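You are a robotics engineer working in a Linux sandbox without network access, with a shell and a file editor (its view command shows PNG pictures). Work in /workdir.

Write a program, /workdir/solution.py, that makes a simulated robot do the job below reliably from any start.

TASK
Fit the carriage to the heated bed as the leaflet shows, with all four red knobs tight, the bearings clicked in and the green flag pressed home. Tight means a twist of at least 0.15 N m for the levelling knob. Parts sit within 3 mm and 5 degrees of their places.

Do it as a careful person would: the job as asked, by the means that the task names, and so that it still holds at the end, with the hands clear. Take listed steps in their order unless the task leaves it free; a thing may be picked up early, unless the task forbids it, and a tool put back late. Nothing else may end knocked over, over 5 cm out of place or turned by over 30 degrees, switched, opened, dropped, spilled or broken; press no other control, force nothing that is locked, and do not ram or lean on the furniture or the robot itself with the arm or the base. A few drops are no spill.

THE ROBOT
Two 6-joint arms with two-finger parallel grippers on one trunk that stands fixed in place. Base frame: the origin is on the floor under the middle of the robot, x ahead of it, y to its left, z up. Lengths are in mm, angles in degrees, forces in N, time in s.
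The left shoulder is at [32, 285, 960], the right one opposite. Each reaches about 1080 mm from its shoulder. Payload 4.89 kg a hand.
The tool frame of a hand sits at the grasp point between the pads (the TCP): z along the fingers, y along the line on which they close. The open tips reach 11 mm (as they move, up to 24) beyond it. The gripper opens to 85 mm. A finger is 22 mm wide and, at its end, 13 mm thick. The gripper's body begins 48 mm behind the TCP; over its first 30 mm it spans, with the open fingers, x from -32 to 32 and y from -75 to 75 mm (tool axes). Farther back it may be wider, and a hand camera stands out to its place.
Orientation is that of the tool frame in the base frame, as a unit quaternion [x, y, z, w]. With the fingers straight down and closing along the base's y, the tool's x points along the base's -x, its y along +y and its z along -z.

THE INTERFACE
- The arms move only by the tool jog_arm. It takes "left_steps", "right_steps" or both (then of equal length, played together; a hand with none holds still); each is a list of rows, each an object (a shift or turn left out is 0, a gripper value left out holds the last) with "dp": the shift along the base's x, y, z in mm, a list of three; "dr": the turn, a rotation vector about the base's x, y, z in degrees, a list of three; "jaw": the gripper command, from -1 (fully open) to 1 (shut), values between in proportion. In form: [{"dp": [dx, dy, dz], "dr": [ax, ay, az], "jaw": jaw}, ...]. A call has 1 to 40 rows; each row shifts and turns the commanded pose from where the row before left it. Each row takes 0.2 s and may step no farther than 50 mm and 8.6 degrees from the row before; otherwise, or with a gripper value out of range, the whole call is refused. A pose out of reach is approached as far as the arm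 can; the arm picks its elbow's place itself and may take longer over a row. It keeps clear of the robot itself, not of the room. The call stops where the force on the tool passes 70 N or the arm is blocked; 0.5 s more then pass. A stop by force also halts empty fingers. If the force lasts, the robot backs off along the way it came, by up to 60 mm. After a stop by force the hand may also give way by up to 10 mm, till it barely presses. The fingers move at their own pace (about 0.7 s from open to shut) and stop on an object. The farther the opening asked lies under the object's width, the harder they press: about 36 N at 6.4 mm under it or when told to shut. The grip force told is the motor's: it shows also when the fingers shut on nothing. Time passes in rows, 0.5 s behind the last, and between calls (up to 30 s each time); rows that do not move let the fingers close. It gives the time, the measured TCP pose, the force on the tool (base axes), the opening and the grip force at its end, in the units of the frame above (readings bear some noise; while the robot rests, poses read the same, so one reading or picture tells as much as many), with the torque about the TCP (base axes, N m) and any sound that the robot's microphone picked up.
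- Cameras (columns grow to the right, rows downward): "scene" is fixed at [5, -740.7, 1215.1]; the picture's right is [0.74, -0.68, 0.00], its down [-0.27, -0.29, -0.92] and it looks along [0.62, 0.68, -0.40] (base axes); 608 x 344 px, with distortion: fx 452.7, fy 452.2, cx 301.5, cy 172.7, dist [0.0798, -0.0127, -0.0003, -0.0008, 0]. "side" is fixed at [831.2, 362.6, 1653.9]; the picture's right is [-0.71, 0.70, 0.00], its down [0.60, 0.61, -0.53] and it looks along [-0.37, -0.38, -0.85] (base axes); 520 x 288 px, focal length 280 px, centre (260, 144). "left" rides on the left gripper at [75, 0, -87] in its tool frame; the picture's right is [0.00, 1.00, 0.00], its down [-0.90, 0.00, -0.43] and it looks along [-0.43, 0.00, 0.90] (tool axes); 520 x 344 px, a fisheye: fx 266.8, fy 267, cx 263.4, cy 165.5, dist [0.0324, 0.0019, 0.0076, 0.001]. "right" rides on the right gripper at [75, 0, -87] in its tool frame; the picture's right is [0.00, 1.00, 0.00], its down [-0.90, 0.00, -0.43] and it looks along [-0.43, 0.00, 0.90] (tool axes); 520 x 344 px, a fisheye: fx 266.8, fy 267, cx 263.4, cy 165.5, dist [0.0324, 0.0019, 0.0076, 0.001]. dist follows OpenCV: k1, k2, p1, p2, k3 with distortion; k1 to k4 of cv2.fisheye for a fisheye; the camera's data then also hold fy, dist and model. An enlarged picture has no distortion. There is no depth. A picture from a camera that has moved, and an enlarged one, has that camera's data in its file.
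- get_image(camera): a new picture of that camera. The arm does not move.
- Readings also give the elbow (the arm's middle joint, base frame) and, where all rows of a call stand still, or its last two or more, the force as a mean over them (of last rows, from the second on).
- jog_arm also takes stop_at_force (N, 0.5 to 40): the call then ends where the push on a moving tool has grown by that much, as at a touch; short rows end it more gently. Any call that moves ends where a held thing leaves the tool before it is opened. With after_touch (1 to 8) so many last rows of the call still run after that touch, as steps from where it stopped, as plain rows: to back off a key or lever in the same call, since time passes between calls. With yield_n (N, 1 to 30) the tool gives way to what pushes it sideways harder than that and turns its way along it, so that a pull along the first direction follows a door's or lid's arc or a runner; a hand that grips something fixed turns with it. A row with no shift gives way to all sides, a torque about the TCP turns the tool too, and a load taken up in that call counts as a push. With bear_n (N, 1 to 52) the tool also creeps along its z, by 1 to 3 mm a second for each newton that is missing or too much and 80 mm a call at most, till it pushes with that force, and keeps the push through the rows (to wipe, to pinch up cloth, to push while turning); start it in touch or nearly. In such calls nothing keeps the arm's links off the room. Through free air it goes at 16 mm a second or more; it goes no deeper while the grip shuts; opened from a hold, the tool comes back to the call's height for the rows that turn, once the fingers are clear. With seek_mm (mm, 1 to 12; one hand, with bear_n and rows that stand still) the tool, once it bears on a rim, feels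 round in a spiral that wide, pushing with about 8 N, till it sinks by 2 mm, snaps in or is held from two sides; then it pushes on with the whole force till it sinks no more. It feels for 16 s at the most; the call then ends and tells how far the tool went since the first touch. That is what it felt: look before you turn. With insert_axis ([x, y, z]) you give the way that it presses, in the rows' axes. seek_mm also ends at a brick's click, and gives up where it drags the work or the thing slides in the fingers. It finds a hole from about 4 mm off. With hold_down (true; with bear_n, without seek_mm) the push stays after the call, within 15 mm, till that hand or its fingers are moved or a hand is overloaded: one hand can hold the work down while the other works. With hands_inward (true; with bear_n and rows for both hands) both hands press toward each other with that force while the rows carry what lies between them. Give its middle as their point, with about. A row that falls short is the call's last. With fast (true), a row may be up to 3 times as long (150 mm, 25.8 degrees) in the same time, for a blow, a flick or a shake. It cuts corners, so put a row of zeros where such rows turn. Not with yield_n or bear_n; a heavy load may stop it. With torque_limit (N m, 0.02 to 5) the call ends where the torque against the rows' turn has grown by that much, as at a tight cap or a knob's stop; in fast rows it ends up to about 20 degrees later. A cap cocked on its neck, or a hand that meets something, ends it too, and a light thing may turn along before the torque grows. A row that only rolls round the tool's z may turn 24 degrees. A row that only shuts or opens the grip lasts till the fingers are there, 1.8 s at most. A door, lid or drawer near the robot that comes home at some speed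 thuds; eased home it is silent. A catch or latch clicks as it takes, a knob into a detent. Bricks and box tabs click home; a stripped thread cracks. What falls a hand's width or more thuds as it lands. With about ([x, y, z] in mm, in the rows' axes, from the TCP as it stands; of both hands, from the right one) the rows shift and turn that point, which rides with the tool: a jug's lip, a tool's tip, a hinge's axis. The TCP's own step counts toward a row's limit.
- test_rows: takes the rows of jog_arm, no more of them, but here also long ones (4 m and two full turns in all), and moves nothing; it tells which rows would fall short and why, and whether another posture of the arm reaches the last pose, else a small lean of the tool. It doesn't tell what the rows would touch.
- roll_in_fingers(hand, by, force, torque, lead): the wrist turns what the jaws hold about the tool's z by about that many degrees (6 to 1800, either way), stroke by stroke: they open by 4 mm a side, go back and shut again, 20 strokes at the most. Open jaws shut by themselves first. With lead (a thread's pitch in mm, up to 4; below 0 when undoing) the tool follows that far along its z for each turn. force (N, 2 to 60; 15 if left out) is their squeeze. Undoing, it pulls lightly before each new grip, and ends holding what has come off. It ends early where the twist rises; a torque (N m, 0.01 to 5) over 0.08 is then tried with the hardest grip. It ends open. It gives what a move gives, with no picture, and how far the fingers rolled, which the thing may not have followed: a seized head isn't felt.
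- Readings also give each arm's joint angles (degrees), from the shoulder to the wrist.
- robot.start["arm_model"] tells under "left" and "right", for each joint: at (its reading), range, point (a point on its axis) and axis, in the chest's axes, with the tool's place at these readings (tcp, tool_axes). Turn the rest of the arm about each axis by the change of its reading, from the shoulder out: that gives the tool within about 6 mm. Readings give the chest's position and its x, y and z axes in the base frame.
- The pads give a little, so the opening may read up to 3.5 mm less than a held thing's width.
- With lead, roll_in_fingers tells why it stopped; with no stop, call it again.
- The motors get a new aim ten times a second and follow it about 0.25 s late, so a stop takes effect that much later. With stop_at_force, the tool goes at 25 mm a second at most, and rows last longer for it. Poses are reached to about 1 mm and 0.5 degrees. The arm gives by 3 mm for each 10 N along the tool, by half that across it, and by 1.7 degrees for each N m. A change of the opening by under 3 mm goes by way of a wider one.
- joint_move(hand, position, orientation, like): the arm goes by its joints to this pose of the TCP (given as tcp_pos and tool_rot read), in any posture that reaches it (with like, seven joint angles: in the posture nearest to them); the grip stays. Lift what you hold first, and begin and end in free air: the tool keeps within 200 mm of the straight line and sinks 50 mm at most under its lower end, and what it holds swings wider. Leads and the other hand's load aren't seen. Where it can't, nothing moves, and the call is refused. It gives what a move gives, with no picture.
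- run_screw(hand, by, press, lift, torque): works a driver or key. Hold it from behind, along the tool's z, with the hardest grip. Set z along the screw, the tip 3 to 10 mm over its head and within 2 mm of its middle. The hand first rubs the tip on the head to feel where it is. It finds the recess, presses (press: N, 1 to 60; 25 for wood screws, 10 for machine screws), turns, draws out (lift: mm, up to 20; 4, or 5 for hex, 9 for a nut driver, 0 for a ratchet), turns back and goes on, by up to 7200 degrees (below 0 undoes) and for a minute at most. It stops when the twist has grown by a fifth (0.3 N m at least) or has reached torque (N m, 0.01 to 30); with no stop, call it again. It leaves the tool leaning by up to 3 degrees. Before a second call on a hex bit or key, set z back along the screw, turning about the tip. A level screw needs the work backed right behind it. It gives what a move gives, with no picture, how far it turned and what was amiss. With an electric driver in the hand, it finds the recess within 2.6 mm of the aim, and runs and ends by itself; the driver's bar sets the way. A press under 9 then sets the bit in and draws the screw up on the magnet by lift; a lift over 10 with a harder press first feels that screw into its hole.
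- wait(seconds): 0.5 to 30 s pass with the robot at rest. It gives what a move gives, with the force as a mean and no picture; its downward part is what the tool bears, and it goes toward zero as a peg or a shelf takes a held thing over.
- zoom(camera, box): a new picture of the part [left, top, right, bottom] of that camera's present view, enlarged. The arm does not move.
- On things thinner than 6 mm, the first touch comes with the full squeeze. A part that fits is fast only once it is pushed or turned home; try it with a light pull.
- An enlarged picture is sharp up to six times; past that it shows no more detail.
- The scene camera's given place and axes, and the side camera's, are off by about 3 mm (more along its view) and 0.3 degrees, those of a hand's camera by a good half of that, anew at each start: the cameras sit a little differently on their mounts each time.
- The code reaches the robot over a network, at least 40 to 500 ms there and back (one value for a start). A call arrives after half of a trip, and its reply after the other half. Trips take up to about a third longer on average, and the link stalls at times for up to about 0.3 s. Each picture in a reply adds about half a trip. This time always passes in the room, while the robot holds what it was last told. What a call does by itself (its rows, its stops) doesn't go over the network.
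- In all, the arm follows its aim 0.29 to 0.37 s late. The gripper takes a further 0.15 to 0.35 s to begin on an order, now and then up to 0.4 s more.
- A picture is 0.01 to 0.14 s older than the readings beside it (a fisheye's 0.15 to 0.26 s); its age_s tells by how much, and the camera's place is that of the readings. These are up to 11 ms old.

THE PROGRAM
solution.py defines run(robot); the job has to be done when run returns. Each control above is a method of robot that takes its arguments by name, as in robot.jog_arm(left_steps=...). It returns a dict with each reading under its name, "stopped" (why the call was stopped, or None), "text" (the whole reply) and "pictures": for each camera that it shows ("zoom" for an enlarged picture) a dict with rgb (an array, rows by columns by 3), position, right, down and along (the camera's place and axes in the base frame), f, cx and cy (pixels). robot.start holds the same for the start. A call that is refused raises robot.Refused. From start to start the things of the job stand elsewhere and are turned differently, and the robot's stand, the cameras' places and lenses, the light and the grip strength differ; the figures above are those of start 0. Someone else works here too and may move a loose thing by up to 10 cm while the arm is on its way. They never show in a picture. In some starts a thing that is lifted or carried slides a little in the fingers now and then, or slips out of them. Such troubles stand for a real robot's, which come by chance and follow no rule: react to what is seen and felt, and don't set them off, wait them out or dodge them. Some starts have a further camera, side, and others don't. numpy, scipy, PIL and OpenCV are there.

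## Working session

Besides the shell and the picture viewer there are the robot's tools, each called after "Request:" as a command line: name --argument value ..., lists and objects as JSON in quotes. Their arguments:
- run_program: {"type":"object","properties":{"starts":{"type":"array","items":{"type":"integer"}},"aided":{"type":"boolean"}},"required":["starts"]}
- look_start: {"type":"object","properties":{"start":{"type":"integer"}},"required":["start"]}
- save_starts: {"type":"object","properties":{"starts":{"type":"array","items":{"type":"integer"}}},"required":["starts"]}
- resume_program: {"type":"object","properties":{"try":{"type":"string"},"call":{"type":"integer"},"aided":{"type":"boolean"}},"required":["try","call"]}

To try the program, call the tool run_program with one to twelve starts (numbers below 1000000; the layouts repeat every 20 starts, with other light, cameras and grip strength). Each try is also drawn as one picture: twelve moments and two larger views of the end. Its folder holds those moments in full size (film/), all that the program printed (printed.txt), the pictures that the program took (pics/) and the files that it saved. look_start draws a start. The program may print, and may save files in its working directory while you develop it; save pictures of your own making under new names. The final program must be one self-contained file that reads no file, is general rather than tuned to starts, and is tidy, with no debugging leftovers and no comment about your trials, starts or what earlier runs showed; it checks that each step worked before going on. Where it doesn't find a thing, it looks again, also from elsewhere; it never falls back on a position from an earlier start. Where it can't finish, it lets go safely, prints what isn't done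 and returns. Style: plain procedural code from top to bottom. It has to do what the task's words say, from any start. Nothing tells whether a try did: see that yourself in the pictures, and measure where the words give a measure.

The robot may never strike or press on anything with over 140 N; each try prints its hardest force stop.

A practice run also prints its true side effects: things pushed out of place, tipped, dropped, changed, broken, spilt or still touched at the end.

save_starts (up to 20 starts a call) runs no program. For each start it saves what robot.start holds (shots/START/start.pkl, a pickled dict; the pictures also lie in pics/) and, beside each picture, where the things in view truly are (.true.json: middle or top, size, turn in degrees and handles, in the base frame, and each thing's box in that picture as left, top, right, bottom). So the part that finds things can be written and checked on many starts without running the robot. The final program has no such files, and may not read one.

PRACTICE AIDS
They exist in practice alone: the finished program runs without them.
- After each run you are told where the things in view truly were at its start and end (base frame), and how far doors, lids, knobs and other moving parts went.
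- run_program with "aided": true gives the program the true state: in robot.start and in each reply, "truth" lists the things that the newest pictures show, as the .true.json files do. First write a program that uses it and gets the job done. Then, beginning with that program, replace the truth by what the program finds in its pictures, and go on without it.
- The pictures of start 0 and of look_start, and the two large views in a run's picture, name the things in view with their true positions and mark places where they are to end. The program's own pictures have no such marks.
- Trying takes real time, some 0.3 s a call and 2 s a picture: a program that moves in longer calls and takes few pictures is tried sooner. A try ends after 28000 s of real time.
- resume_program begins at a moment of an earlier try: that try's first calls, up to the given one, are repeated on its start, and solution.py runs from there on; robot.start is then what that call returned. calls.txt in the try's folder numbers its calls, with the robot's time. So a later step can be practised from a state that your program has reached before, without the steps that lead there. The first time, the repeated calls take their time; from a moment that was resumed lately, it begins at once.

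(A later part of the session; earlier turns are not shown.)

```bash
cd /workdir; cat dev/p6_grasp.py dev/tail.py; cat /tmp/r2.py
```

```text
# ---------------------------------------------------------------- grasping

# the point between the pads, how far below it the fingertips reach (most and least), and the width by closing axis
GRIPS = {
    "strain relief": ((12, 6, 12), (3.2, 1), {1: 14}),
    "short spacer": ((0, 0, 0), (4.5, -1), {1: 16}),
    "long spacer": ((0, 0, 0), (6, -1), {1: 16}),
    "carriage": ((0, 0, 15), (6, 2), {0: 36}),
    "knob": ((0, 0, 0), (3.2, 0), {1: 40}),
    "bearing": ((0, 0, 0), (4.8, 2.5), {1: 15}),
    "flag": ((0, 0, 16), (5, 1), {0: 10, 1: 18}),
}


def unspun(kind, held):
    """How a round part is turned about its own axis doesn't matter: turn it square to the fingers."""
    if kind not in ROUND:
        return held
    return held @ upright(0, 0, 0, heading(held[1 if abs(held[1, 2]) < 0.7 else 0, :2]) - 90)


def like_seats(kind, seat):
    """The seat in all the turns that the part's symmetry allows."""
    spins = range(0, 360, 15) if kind in ROUND else (0, 180) if kind == "flag" else (0,)
    flips = (0, 180) if kind in ROUND and kind != "knob" else (0,)
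    return np.array([seat @ upright(0, 0, 0, spin) @ frame(turn=(flip, 0, 0)) for spin in spins for flip in flips])


def grasp_poses(part):
    """The ways to take hold of the part, as (cost, tool pose, width) triples."""
    kind, pose = part["kind"], part["pose"]
    point, depths, widths = GRIPS[kind]
    closings = [(sign * pose[:3, axis], width) for axis, width in widths.items() for sign in SIGNS]
    asides = (0, 4, -4)
    if kind in ROUND:
        level, spins = pose @ upright(0, 0, 0, heading(pose[2, :2])), range(0, 360, 15)
        if abs(pose[2, 2]) < 0.85:
            spins, depths, asides = (0, 180, 8, -8, 172, 188), (max(4.8, depths[0] - 0.5), 2.5), (0, 4, -4, 11, -11)
            closings = [(sign * pose[:3, 2], np.ptp(SHAPES[kind]["edges"][:, 2])) for sign in SIGNS]
        else:
            closings = []
        closings += [((level @ upright(0, 0, 0, spin))[:3, 1], widths[1]) for spin in spins]
    for closing, width in (item for item in closings if abs(item[0][2]) < 0.55):
        across = np.cross(closing, (0, 0, -1)) / math.hypot(*closing[:2])
        square = frame(place(pose, point))
        square[:3, :3] = np.c_[across, closing, np.cross(across, closing)]
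        for pitch, rank, aside in itertools.product((0, 10, -10, 20, -20, 32, -32, 45, -45), range(3), asides):
            a = math.radians(pitch)
            bite = (np.interp(rank, (0, 2), depths) - 11 * abs(math.sin(a)) + aside * math.sin(a)) / math.cos(a)
            if bite > -4:
                grasp = square @ frame(turn=(0, pitch, 0)) @ frame((aside, 0, bite - tip_length(width)))
                yield 1.5 * rank + 0.6 * abs(aside) + 0.05 * abs(pitch) + 0.1 * norm(lean_of(grasp)), grasp, width


def reach_cost(hand, pose):
    left = min(reach_left(hand, shifted(pose, (0, 0, rise))) for rise in (0, 50))
    return abs(wrist_turn(hand, pose)) / 150 + max(0, 40 - left) / 25 if left > 0 else math.inf


def crowding(hand, pose, width, others):
    gap = clearance(hand, pose, width, others)
    return math.inf if gap < 0.8 else 0.7 * max(0, 6 - gap) + 0.05 * (25 - gap)


def plan_release(hand, kind, held, width, seats, others):
    """The best of the seats for a part held this way, as a (cost, seat) pair."""
    goals, best = seats @ inv(unspun(kind, held)), (math.inf, None)
    costs = 0.1 * np.degrees(np.arccos(np.clip(-goals[:, 2, 2], -1, 1)))
    for k in costs.argsort():
        if costs[k] > min(6.2, best[0]):
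            break
        cost = costs[k] + reach_cost(hand, goals[k])
        if cost < best[0]:
            best = min(best, (cost + crowding(hand, goals[k], width + 6, others), seats[k]), key=first)
    return best


def plan_grasp(part, seats):
    """The best grasp that also lets the part be set on one of the seats; None if there is none."""
    kind, others, own = part["kind"], obstacles(part), [(SHAPES[part["kind"]], part["pose"])]
    best, releases = {"cost": 24.0}, {}
    for (cost, pose, width), hand in itertools.product(sorted(grasp_poses(part), key=first), HANDS):
        if cost + 3 > best["cost"]:
            break
        cost += reach_cost(hand, pose) + norm(aim[hand][:3, 3] - pose[:3, 3]) / 400
        held = inv(pose) @ part["pose"]
        key = (hand, (unspun(kind, held).round(1) + 0.0).tobytes())
        if cost + releases.get(key, 0) >= best["cost"]:
            continue
        cost, spare = min((cost + 0.3 * (11 - spare) + crowding(hand, pose, width + spare, others), spare)
                          for spare in (11, 6))
        if cost < best["cost"] and clearance(hand, pose, width + spare, own) > 0.8:
            if key not in releases:
                releases[key] = plan_release(hand, kind, held, width, seats, others)[0]
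            cost += releases[key]
            if cost < best["cost"]:
                best = {"cost": cost, "kind": kind, "hand": hand, "pose": pose, "width": width, "open": width + spare}
    return best if "hand" in best else None


def holds(load):
    return abs(opening(load["hand"]) - load["width"] + 0.7) < 2.6


def picture_of(robot, hand, kind, pose):
    return take_picture(robot, hand, middle_of(kind, pose), radius_of(kind) + 10)


def between_fingers(picture, load):
    """Where the picture shows the part in the tool's frame; None if it can't be made out.

    One picture hardly tells a shift along the fingers from one across them: a part tends to slide downward.
    """
    shape, at = SHAPES[load["kind"]], picture["hand"][1]
    axes, pose, reaches = at[:3, :3], at @ load["held"], (1.0, 0.6, 0.4, 0.4)
    steady = best_pose(shape, [pose], picture, (7, 2, 0), 0.5, axes)
    steady, share = fit(shape, steady, [picture], (2, 2, 0.15, 0.5, 1, 1.5), axes, reaches=reaches)
    across = abs((steady - pose)[:3, 3] @ axes[:, 0])
    if share > 0.6 and across < 1.8:
        return inv(at) @ steady
    pivot, slant = at @ frame((0, 0, tip_length(load["width"]) - 6)), min(4.0, 120 / radius_of(load["kind"]))
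    poses = [shifted(pivot @ frame(turn=(0, slant * k, 0)) @ inv(pivot) @ pose, (0, 0, -slide))
             for k in range(-5, 6) for slide in range(13)]
    fits = [fit(shape, start, [picture], (0.3, 1, 2, 0.5, 4, 1.5), axes, reaches=reaches)
            for _, start in search(shape, poses, [picture], (0, 2, 0), 0.7, axes)[:4]]
    slid, slid_share = max(fits, key=lambda pair: pair[1])
    if slid_share > max(0.62, share - 0.08):
        return inv(at) @ slid
    return inv(at) @ steady if share > 0.6 and across < 4 else None


def pick_up(robot, part, load):
    """Go down round the part, looking at it on the way, and lift it. False if it isn't in the hand then."""
    kind, hand, pose = part["kind"], load["hand"], part["pose"]
    use(robot, hand)
    set_opening(robot, hand, load["open"])
    if travel(robot, hand, shifted(load["pose"], (0, 0, 48))):
        return False
    forget(part)
    for height, pace in ((8, 5), (0, 2.5)):
        picture = picture_of(robot, hand, kind, pose)
        pose = best_pose(SHAPES[kind], [pose], picture, (4, 4, 0), 0.6)
        pose, share = fit(SHAPES[kind], pose, [picture], ON_BENCH)
        if share < 0.4:
            break
        moved = middle_of(kind, pose) - middle_of(kind, part["pose"])
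        goal = shifted(load["pose"], moved + (0, 0, height))
        off = goal[:3, 3] - tool(hand)[:3, 3]
        move(robot, hand, shifted(aim[hand], off * (1, 1, 0)), shifted(aim[hand], off), pace=pace, stop_at_force=5)
        if tool(hand)[2, 3] - goal[2, 3] > 2.2:
            break
    else:
        load.update(held=inv(tool(hand)) @ shifted(part["pose"], moved), home=tool(hand))
        load["held"][1, 3] -= place(load["held"], GRIPS[kind][0])[1]
        set_opening(robot, hand, 0)
        if holds(load):
            if not move(robot, hand, shifted(aim[hand], (0, 0, 12)), pace=3):
                move(robot, hand, shifted(aim[hand], (0, 0, 30)), pace=10)
            return holds(load)
        set_opening(robot, hand, load["open"])
    move(robot, hand, shifted(aim[hand], (0, 0, 48)), pace=10)
    return False


def push_down(robot, hand, goal, force):
    """Go down till the hand presses with this force. Returns how far above the goal it stands."""
    depth = tool(hand)[2, 3] - goal[2, 3] + 4 + 0.35 * force
    move(robot, hand, shifted(aim[hand], (0, 0, -depth)), pace=np.clip(force / 6, 0.8, 1.5), stop_at_force=force)
    return tool(hand)[2, 3] - goal[2, 3]


def let_go(robot, load):
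    """Ease the push off first, so that the arm doesn't spring back while the fingers open."""
    hand = load["hand"]
    jog(robot, hand, [{}, {}])
    for _ in range(5):
        push = now[hand + "_mean force"][2]
        if push < 2:
            break
        move(robot, hand, shifted(aim[hand], (0, 0, 0.25 * (push - 1))), pace=1.5)
    set_opening(robot, hand, load["width"] + 6)
    move(robot, hand, shifted(aim[hand], (0, 0, 20)), pace=5)
    move(robot, hand, shifted(aim[hand], (0, 0, 30)), pace=15)


def bench_seats(part):
    """For each way that the part may rest, beginning with the one in which it is fitted, its seats on a free spot."""
    kind, spot = part["kind"], free_spot(part)
    return [np.vstack([like_seats(kind, at_rest(kind, way, spot, yaw)) for yaw in range(0, int(max(30, period)), 30)])
            for way, period in LOOKS[kind][3]]


def set_down(robot, part, load):
    """Set the load down on a free spot near by, or else where it was taken."""
    kind, hand, goal = load["kind"], load["hand"], load["home"]
    part["pose"] = tool(hand) @ load["held"]
    for lift, seats in itertools.product((0, 7), bench_seats(part)):
        seat = plan_release(hand, kind, load["held"], load["width"], shifted(seats, (0, 0, lift)), obstacles())[1]
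        if seat is not None:
            goal = shifted(seat, (0, 0, -lift)) @ inv(unspun(kind, load["held"]))
            break
    if not travel(robot, hand, shifted(goal, (0, 0, 20)), load):
        push_down(robot, hand, goal, 4)
    part["pose"] = tool(hand) @ load["held"]
    let_go(robot, load)


# ---- development log
import pickle, time, traceback
_LOGF=open('log.txt','w'); _REC=[]; _N=[0]
def _ps(T): return str(np.round(T[:3,3],1).tolist()).replace(' ','')+str(np.round(turn_between(np.eye(4),T),1).tolist()).replace(' ','')
def _r(v,n=1): return str(np.round(v,n).tolist()).replace(' ','')
def _log(*a): print(f"{now.get('t',0):.0f}",*a,file=_LOGF,flush=True)
def _wrap(name,after):
    f=globals()[name]
    def g(*a,**k):
        before=(a[2]['pose'].copy() if name=='measure_base' else None); t=time.process_time()
        r=f(*a,**k); after(r,a,k,before,time.process_time()-t); return r
    globals()[name]=g
_LAST={}
def _pic(r,a,k,b,t):
    r['n']=_N[0]; _N[0]+=1; _REC.append({'n':r['n'],'pose':r['pose'],'f':r['f'],'centre':r['centre'],'tool':r['hand'][1],'open':opening(a[1]),'fits':[],'t':now['t']})
_wrap('take_picture',_pic)
def _fit(r,a,k,b,t):
    kind=[n for n,s in SHAPES.items() if s is a[0]][0]; _LAST['share']=r[1]; _LAST['pose']=r[0]; _LAST['n']=a[2][-1]['n']
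    for p in a[2]: _REC[p['n']]['fits']=_REC[p['n']]['fits'][-7:]+[(kind,r[0],r[1])]
    caller=traceback.extract_stack(limit=3)[0].name
    if caller in('pick_up','seen_on_seat'): _log('   ',caller,f"#{_LAST['n']} share {r[1]:.2f} col {colour_share(a[2][0],kind,r[0]):.2f}")
    if caller=='between_fingers' and a[3][0]==2: _LAST['steady']=r
_wrap('fit',_fit)
def _jog(r,a,k,b,t):
    h=a[1]; heard=[l for l in now['text'].splitlines() if l.startswith('heard') or 'first touch' in l]
    if heard or (r and not any(w in str(r) for w in('as much as was asked','torque grew'))): _log('    JOG',h,str(r)[30:150] if 'as much as was asked' not in str(r) else 'touch',heard,_r(tool(h)[:3,3]),'open',opening(h),'F',now[h+'_contact_force'])
_wrap('jog',_jog)
_wrap('locate',lambda r,a,k,b,t:_log('  locate',a[0]['kind'],f"#{a[1][0]['n']} sc {a[0]['score']:.2f}",r,_ps(a[0]['pose']),f"top {top_of(a[0]['kind'],a[0]['pose']):.1f} cpu {t:.0f}"))
_wrap('plan_grasp',lambda r,a,k,b,t:_log('  plan',r and f"{r['hand']} cost {r['cost']:.1f} w {r['width']} open {r['open']} lean {norm(lean_of(r['pose'])):.0f}",f'cpu {t:.0f}'))
_wrap('pick_up',lambda r,a,k,b,t:_log('  pick',r,'open',opening(a[2]['hand'])))
def _bf(r,a,k,b,t):
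    _log('  inhand',f"#{a[0]['n']} steady {_LAST['steady'][1]:.2f}",('SLID lost' if r is None else '' if np.allclose(a[0]['hand'][1]@r,_LAST['steady'][0]) else 'SLID to '+_r(r[:3,3]-a[1]['held'][:3,3])+_r(turn_between(a[1]['held'],r)))+' d '+_r((h:=inv(a[0]['hand'][1])@_LAST['steady'][0])[:3,3]-a[1]['held'][:3,3])+_r(turn_between(a[1]['held'],h)))
    if r is not None: _REC[a[0]['n']]['fits'].append((a[1]['kind'],a[0]['hand'][1]@r,1))
_wrap('between_fingers',_bf)
_wrap('measure_base',lambda r,a,k,b,t:_log('  base',f"#{_LAST['n']} {_LAST['share']:.2f}",_ps(inv(b)@a[2]['pose'])))
_wrap('push_down',lambda r,a,k,b,t:_log('  push gap',round(r,1),'xy',_r(tool(a[1])[:2,3]-a[2][:2,3]),'F',now.get(a[1]+'_mean force'),[s for s in sounds]))
_wrap('tighten',lambda r,a,k,b,t:_log('  tighten',r))
_wrap('press_home',lambda r,a,k,b,t:_log('  press_home',r))
_wrap('roll',lambda r,a,k,b,t:(a[2]==-16 or a[2]==-3) and _log('    roll',a[2],bool(r),'M',now[a[1]+'_moment'][2],'F',now.get(a[1]+'_mean force'),'open',opening(a[1])))
_wrap('seen_on_seat',lambda r,a,k,b,t:_log('  seated',a[2],None if r is None else _r(r[:3,3]-a[3][:3,3])))
_wrap('set_down',lambda r,a,k,b,t:_log('  SET DOWN'))
_wrap('take_stock',lambda r,a,k,b,t:_log('  stock',f"#{a[0]['n']} cpu {t:.0f}",[(p['kind'][:2],round(float(p['score']),2)) for kk in COUNTS for p in likely(kk)] if now['t']>125 else ''))
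_wrap('try_part',lambda r,a,k,b,t:_log('TRY',a[1]['kind'],'FAILED' if r is None else 'ok'))
_wrap('calibrate',lambda r,a,k,b,t:_log('calibrate',a[1],r is not None and _ps(r),_ps(mount[a[1]]),_r(bias[a[1]],2)))
_try=try_part
def try_part(robot,*a):
    if now['t']>3200: raise RuntimeError('time cap')
    return _try(robot,*a)
_run=run
def run(robot):
    try: _run(robot)
    finally:
        _log('END cpu',round(time.process_time())); pickle.dump({'rec':_REC,'things':things},open('rec.pkl','wb'))
import sys,time; sys.path[:0]=['/tmp','/workdir/dev']
from r1 import *
kind=sys.argv[2]
for run,n,ok,pose in cases(sys.argv[1],kind):
    pics=[show.pic(run,k)[0] for k in (n,n-1)]; out=f'{run[-3:]} #{n} {ok} {pose[:3,3]}'; t=time.time()
    for jit in((0,0,0),(3,-2,0)):
        part={'kind':kind,'pose':M.shifted(pose,jit)}; r=M.locate(part,pics); T=part['pose']
        out+=f" | {r} {M.agreement(pics,kind,T,(.1,.1,.01,.01,.01,.01))[0]:.2f} d {T[:3,3]-pose[:3,3]} tilt {np.degrees(np.arcsin(T[2,2])):.0f}"
    print(out,f'{time.time()-t:.1f}',flush=True)
```

```bash
cd /workdir; cat dev/p7_fit.py
```

```text
# ---------------------------------------------------------------- fitting the parts

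# the part, what it is fitted to, and its seat there
STEPS = [
    ("strain relief", "bed", upright(-69, 79, 6)),
    ("short spacer", "bed", upright(*STUDS[0], 17)),
    *[("long spacer", "bed", upright(*stud, 15)) for stud in STUDS[1:]],
    ("carriage", "bed", upright(0, 0, 24)),
    *[("knob", "bed", upright(*STUDS[k], 33.5)) for k in (0, 2, 1, 3)],
    *[("bearing", "carriage", upright(*at, 13.2) @ LYING) for at in CRADLES],
    ("flag", "carriage", upright(*SOCKET, 4.6)),
]

# how high over its seat a part first meets what it goes onto, how high it stays when it is pushed on,
# how much higher than that it may seem to stay, and the push
FITS = {
    "strain relief": (36, 0, 4, 8),
    "short spacer": (32, 0, 4, 8),
    "long spacer": (36, 0, 4, 8),
    "carriage": (18, 0, 4, 10),
    "knob": (14, 4.7, 6.3, 8),
    "bearing": (5.5, 0, 1.5, 5),
    "flag": (8.4, 0, 6.3, 17),
}

# the parts that hold fast to their seats, and up to what height over them: there they must never be pulled at
CATCHES = {"knob": 8, "bearing": 1.5, "flag": 6}

# the twist (N m) that a knob has to take; well over the 0.15 asked, as the reading is noisy
TIGHT = 0.28


def fitted_shapes(but=None):
    return shapes_of((thing for thing in things if thing["kind"] in COUNTS), but)


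def measure_base(robot, hand, base, point, carried):
    """The bed can shift a little in its blocks, and the carriage with it: measure it anew from where the hand is."""
    picture = take_picture(robot, hand, point, 115 if base["kind"] == "bed" else 50)
    shape, others = SHAPES[base["kind"]], [carried, *fitted_shapes(base)]
    pose = best_pose(shape, [base["pose"]], picture, (2, 2, 0), 0.5, others=others)
    pose, share = fit(shape, pose, [picture], (0.5, 0.5, 0.01, 0.005, 0.005, 0.1), others=others)
    if share > 0.5:
        base["pose"] = pose


def line_up(robot, load, base, seat, rise):
    """Bring the load over its seat and measure it there. Returns the tool's goal; None if the load is lost or awry."""
    kind, hand = load["kind"], load["hand"]
    for _ in range(4):
        seats = like_seats(kind, base["pose"] @ seat)
        chosen = plan_release(hand, kind, load["held"], load["width"], seats, obstacles())[1]
        if chosen is None:
            return None
        over, chosen = shifted(chosen @ inv(unspun(kind, load["held"])), (0, 0, rise + 10)), inv(base["pose"]) @ chosen
        if travel(robot, hand, over, load):
            jog(robot, hand, [{}] * 4)
        held = between_fingers(picture_of(robot, hand, kind, tool(hand) @ load["held"]), load) if holds(load) else None
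        if held is None:
            return None
        load["held"] = held
        if tuple(seat[:2, 3]) not in STUDS:
            measure_base(robot, hand, base, place(base["pose"], seat[:3, 3]), (SHAPES[kind], tool(hand) @ held))
        goal = base["pose"] @ chosen @ inv(unspun(kind, held))
        if norm(goal[:2, 3] - tool(hand)[:2, 3]) < 4.5 and norm(turn_between(goal, tool(hand))) < 5:
            return goal
    return None


def clicked():
    return any("snap" in sound for sound in sounds[-1:])


def insert(robot, load, base, seat):
    """Push the load onto its seat, feeling round for the way in if it stays on top. False if it won't go on or is lost.

    A bearing that stays on an end wall of its cradle is tried a little farther along.
    """
    kind, hand = load["kind"], load["hand"]
    meets, stays, slack, force = FITS[kind]
    for along in (0, 1.3, -1.3, 2.6, -2.6) if kind == "bearing" else (0, 0, 0):
        goal = line_up(robot, load, base, shifted(seat, (along, 0, stays)), meets - stays)
        if goal is None:
            return False
        over = shifted(goal, (0, 0, meets - stays + 2.5))
        settle(robot, hand, over, 0.25)
        sounds.clear()
        gap = push_down(robot, hand, goal, force)
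        if gap > slack and holds(load) and not clicked():
            spiral = 3 if kind == "bearing" else 4
            jog(robot, hand, [{}] * 3, bear_n=min(10, force + 3), seek_mm=spiral, insert_axis=[0, 0, -1])
            aim[hand] = tool(hand)
            gap = push_down(robot, hand, goal, max(3, force - now[hand + "_contact_force"][2]))
        if gap < slack or clicked() or not holds(load):
            return holds(load)
        move(robot, hand, shifted(aim[hand], (0, 0, over[2, 3] + 4 - aim[hand][2, 3])), pace=3)
    return False


def roll(robot, hand, step, count, sink=0.0, **options):
    """Turn the hand about the vertical in count steps. Returns why it was stopped, if it was."""
    aim[hand] = nudged(aim[hand], np.array([0, 0, -sink, 0, 0, step]) * count, np.eye(3))
    return jog(robot, hand, [{"dp": [0, 0, -sink], "dr": [0, 0, step]}] * count + [{}, {}], **options)


def handiest(robot, poses):
    """The hand that gets to one of the poses best, and that pose. The other hand makes way."""
    options = [(reach_cost(hand, pose) + norm(tool(hand)[:3, 3] - pose[:3, 3]) / 200, hand, pose)
               for hand in HANDS for pose in poses]
    _, hand, pose = min(options, key=first)
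    use(robot, hand)
    return hand, pose


def tighten(robot, seat):
    """Screw down the knob that sits over this seat, stroke by stroke. True once it takes the twist."""
    middle = seat[:3, 3] + (0, 0, tip_length(40) - 2.5)
    hand = handiest(robot, [pointing(middle, yaw) for yaw in (0, 120, 240)])[0]
    start = pointing(middle, 150 - wrist_turn(hand, pointing(middle, 0)))
    set_opening(robot, hand, 49)
    travel(robot, hand, pointing(middle + (0, 0, 20), tool_yaw(aim[hand])))
    tight, gripped = False, True
    for _ in range(14):
        back = wrist_turn(hand, start) - wrist_turn(hand, aim[hand])
        count = math.ceil(abs(back) / 23.9 + 0.01)
        roll(robot, hand, back / count, count)
        move(robot, hand, start, pace=5, stop_at_force=8)
        settle(robot, hand, start, 0.5)
        set_opening(robot, hand, 0)
        gripped = abs(opening(hand) - 39.3) < 2.6
        if gripped and roll(robot, hand, -16, 18, 0.06, torque_limit=0.15):
            for _ in range(8):
                tight = abs(now[hand + "_moment"][2]) >= TIGHT
                if tight or wrist_turn(hand, aim[hand]) < -160:
                    break
                roll(robot, hand, -3, 1)
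        set_opening(robot, hand, 49)
        aim[hand] = tool(hand)
        move(robot, hand, pointing(middle + (0, 0, 20), tool_yaw(aim[hand])), pace=15)
        if tight or not gripped:
            break
    return tight


def press_home(robot, kind, seat):
    """Press on the part with the shut fingertips. True if they find its top as high as it is when it is home."""
    top = np.r_[seat[:2, 3], top_of(kind, seat) + tip_length(0)]
    lengthwise = heading(seat[:3, 2 if kind == "bearing" else 1])
    hand, goal = handiest(robot, [pointing(top, lengthwise + turn) for turn in (90, -90)])
    set_opening(robot, hand, 0)
    if travel(robot, hand, shifted(goal, (0, 0, 14))):
        return False
    gap = push_down(robot, hand, goal, max(12, FITS[kind][3] + 4))
    move(robot, hand, shifted(aim[hand], (0, 0, 30)), pace=10)
    return -2.5 < gap < 1.5


def seen_on_seat(robot, hand, kind, seat):
    """Where a picture shows the part on its seat; None if it isn't home."""
    shape, others, size = SHAPES[kind], [(SHAPES["bed"], known("bed")[0]["pose"]), *fitted_shapes()], radius_of(kind)
    for yaws in (None, bed_yaws(), bed_yaws()[1:]):
        pictures = (look_down(robot, [hand], middle_of(kind, seat), 160 + 1.2 * size, size + 10, yaws, [30]) if yaws
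                    else [picture_of(robot, hand, kind, seat)])
        for picture in pictures:
            pose = best_pose(shape, [seat], picture, (2.5, 2.5, 0), 0.5, others=others)
            pose, share = fit(shape, pose, [picture], (0.5, 0.5, 0.01, 0.005, 0.005, 1), others=others)
            if share * max(0.75, colour_share(picture, kind, pose)) > 0.48:
                return pose
    return None


def make_fast(robot, part, seat):
    """Tighten or press home a part that sits on its seat. Returns its pose if it then holds."""
    kind = part["kind"]
    seat = shifted(seat, (part["pose"][:3, 3] - seat[:3, 3]) * (1, 1, 0))
    return seat if (tighten(robot, seat) if kind == "knob" else press_home(robot, kind, seat)) else None


def look_closely(robot, part):
    """Measure the part from near by. A round part that lies is seen best along its axis."""
    point, size, yaws = middle_of(part["kind"], part["pose"]), radius_of(part["kind"]), bed_yaws()
    if part["kind"] in ROUND and abs(part["pose"][2, 2]) < 0.7:
        along = heading(part["pose"][:3, 2])
        yaws = sorted([along, along + 180], key=lambda yaw: abs(wrap(yaw - yaws[0]))) + [along + 90, along - 90]
    pictures = look_down(robot, hands_for(point), point, 160 + 1.2 * size, 1.1 * size + 28, yaws, (0, 30))
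    return bool(pictures) and locate(part, pictures[::-1])


def try_part(robot, part, base, seat):
    """Measure the part, take it and fit it. Returns its pose if that worked; if not, the part tells where it was left.

    A part that can't be taken in a way that suits its seat is moved to a free spot, and turned over if need be.
    """
    kind, load, direct = part["kind"], None, False
    if look_closely(robot, part):
        off = inv(base["pose"] @ seat) @ part["pose"]
        shift = (part["pose"] - base["pose"] @ seat)[:3, 3]
        aligned = (abs(off[2, 2]) if kind == "bearing" else off[2, 2]) > 0.97
        if aligned and norm(shift[:2]) < 4 and shift[2] < CATCHES.get(kind, -math.inf):
            return make_fast(robot, part, base["pose"] @ seat)
        load = plan_grasp(part, like_seats(kind, base["pose"] @ shifted(seat, (0, 0, FITS[kind][1]))))
        direct = load is not None
        for seats in [] if direct else bench_seats(part):
            load = load or plan_grasp(part, seats)
    if not load:
        misses.append((kind, middle_of(kind, part["pose"])[:2]))
        return None
    hand = load["hand"]
    if not pick_up(robot, part, load):
        return None
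    inserted = direct and insert(robot, load, base, seat)
    part["pose"] = tool(hand) @ load["held"]
    if inserted:
        let_go(robot, load)
        if kind in CATCHES:
            return make_fast(robot, part, base["pose"] @ seat)
        return seen_on_seat(robot, hand, kind, base["pose"] @ seat)
    if opening(hand) > 3:
        set_down(robot, part, load)
    return None


def fit_part(robot, kind, base, seat):
    """Fetch a part of this kind and fit it; after a mishap, find it again and start over."""
    near = base["pose"][:3, 3]
    for _ in range(15):
        look_for(robot, kind, near)
        if not likely(kind):
            break
        part = max(likely(kind), key=lambda part: min(part["score"], 0.3) - norm(part["pose"][:3, 3] - near) / 5000)
        pose = try_part(robot, part, base, seat)
        forget(part)
        if pose is not None:
            things.append({"kind": kind, "pose": pose})
            return True
        near = np.r_[part["pose"][:2, 3], known("bench")[0]["pose"][2, 3]]
        look_at(robot, near)
    return False


def prepare(robot):
    """Find the bed and what stands round it, and tune both arms to it. Returns what is amiss, if anything."""
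    if not find_bed(robot):
        return "the heated bed was not found"
    find_fixtures(robot, ["leaflet"])
    for hand in HANDS[::-1]:
        bed = calibrate(robot, hand)
        bed = calibrate(robot, hand) if bed is None else bed
        if bed is None:
            return "the heated bed could not be measured"
        if hand == "right":
            for kind in ("bench", "bed"):
                known(kind)[0]["pose"] = bed
        offset[hand] = known("bed")[0]["pose"] @ inv(bed)
        aim[hand] = offset[hand] @ aim[hand]
    find_fixtures(robot, ["leaflet", "rest"])
    for point in bench_points():
        look_at(robot, point)
    return None


def let_go_safely(robot):
    """Lower what a hand still holds till it touches, open the fingers and lift the hands clear."""
    for hand in HANDS:
        aim[hand] = tool(hand)
        if now[hand + "_finger_force"] > 5 and opening(hand) > 3:
            move(robot, hand, shifted(aim[hand], (0, 0, BENCH_GUESS - aim[hand][2, 3])), pace=1.5, stop_at_force=4)
            set_opening(robot, hand, opening(hand) + 6)
        move(robot, hand, shifted(aim[hand], (0, 0, 50)), pace=10)


def run(robot):
    note(robot.start)
    for hand in HANDS:
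        offset[hand], mount[hand], bias[hand] = np.eye(4), np.eye(4), np.zeros(6)
        aim[hand], lens[hand], arm[hand] = tool(hand), robot.start["pictures"][hand], robot.start["arm_model"][hand]
    todo = list(STEPS)
    try:
        amiss = prepare(robot)
        while todo and not amiss:
            kind, base, seat = todo[0]
            if fit_part(robot, kind, known(base)[0], seat):
                todo.pop(0)
            else:
                amiss = f"the {kind} could not be fitted"
    except robot.Refused as refusal:
        amiss = f"the robot refused a call ({refusal})"
        let_go_safely(robot)
    for hand in HANDS:
        travel(robot, hand, rest_pose(hand))
    if amiss:
        print(f"Not done: {amiss}. Still to be fitted: {', '.join(step[0] for step in todo)}.")
    else:
        print("All parts are fitted.")
```

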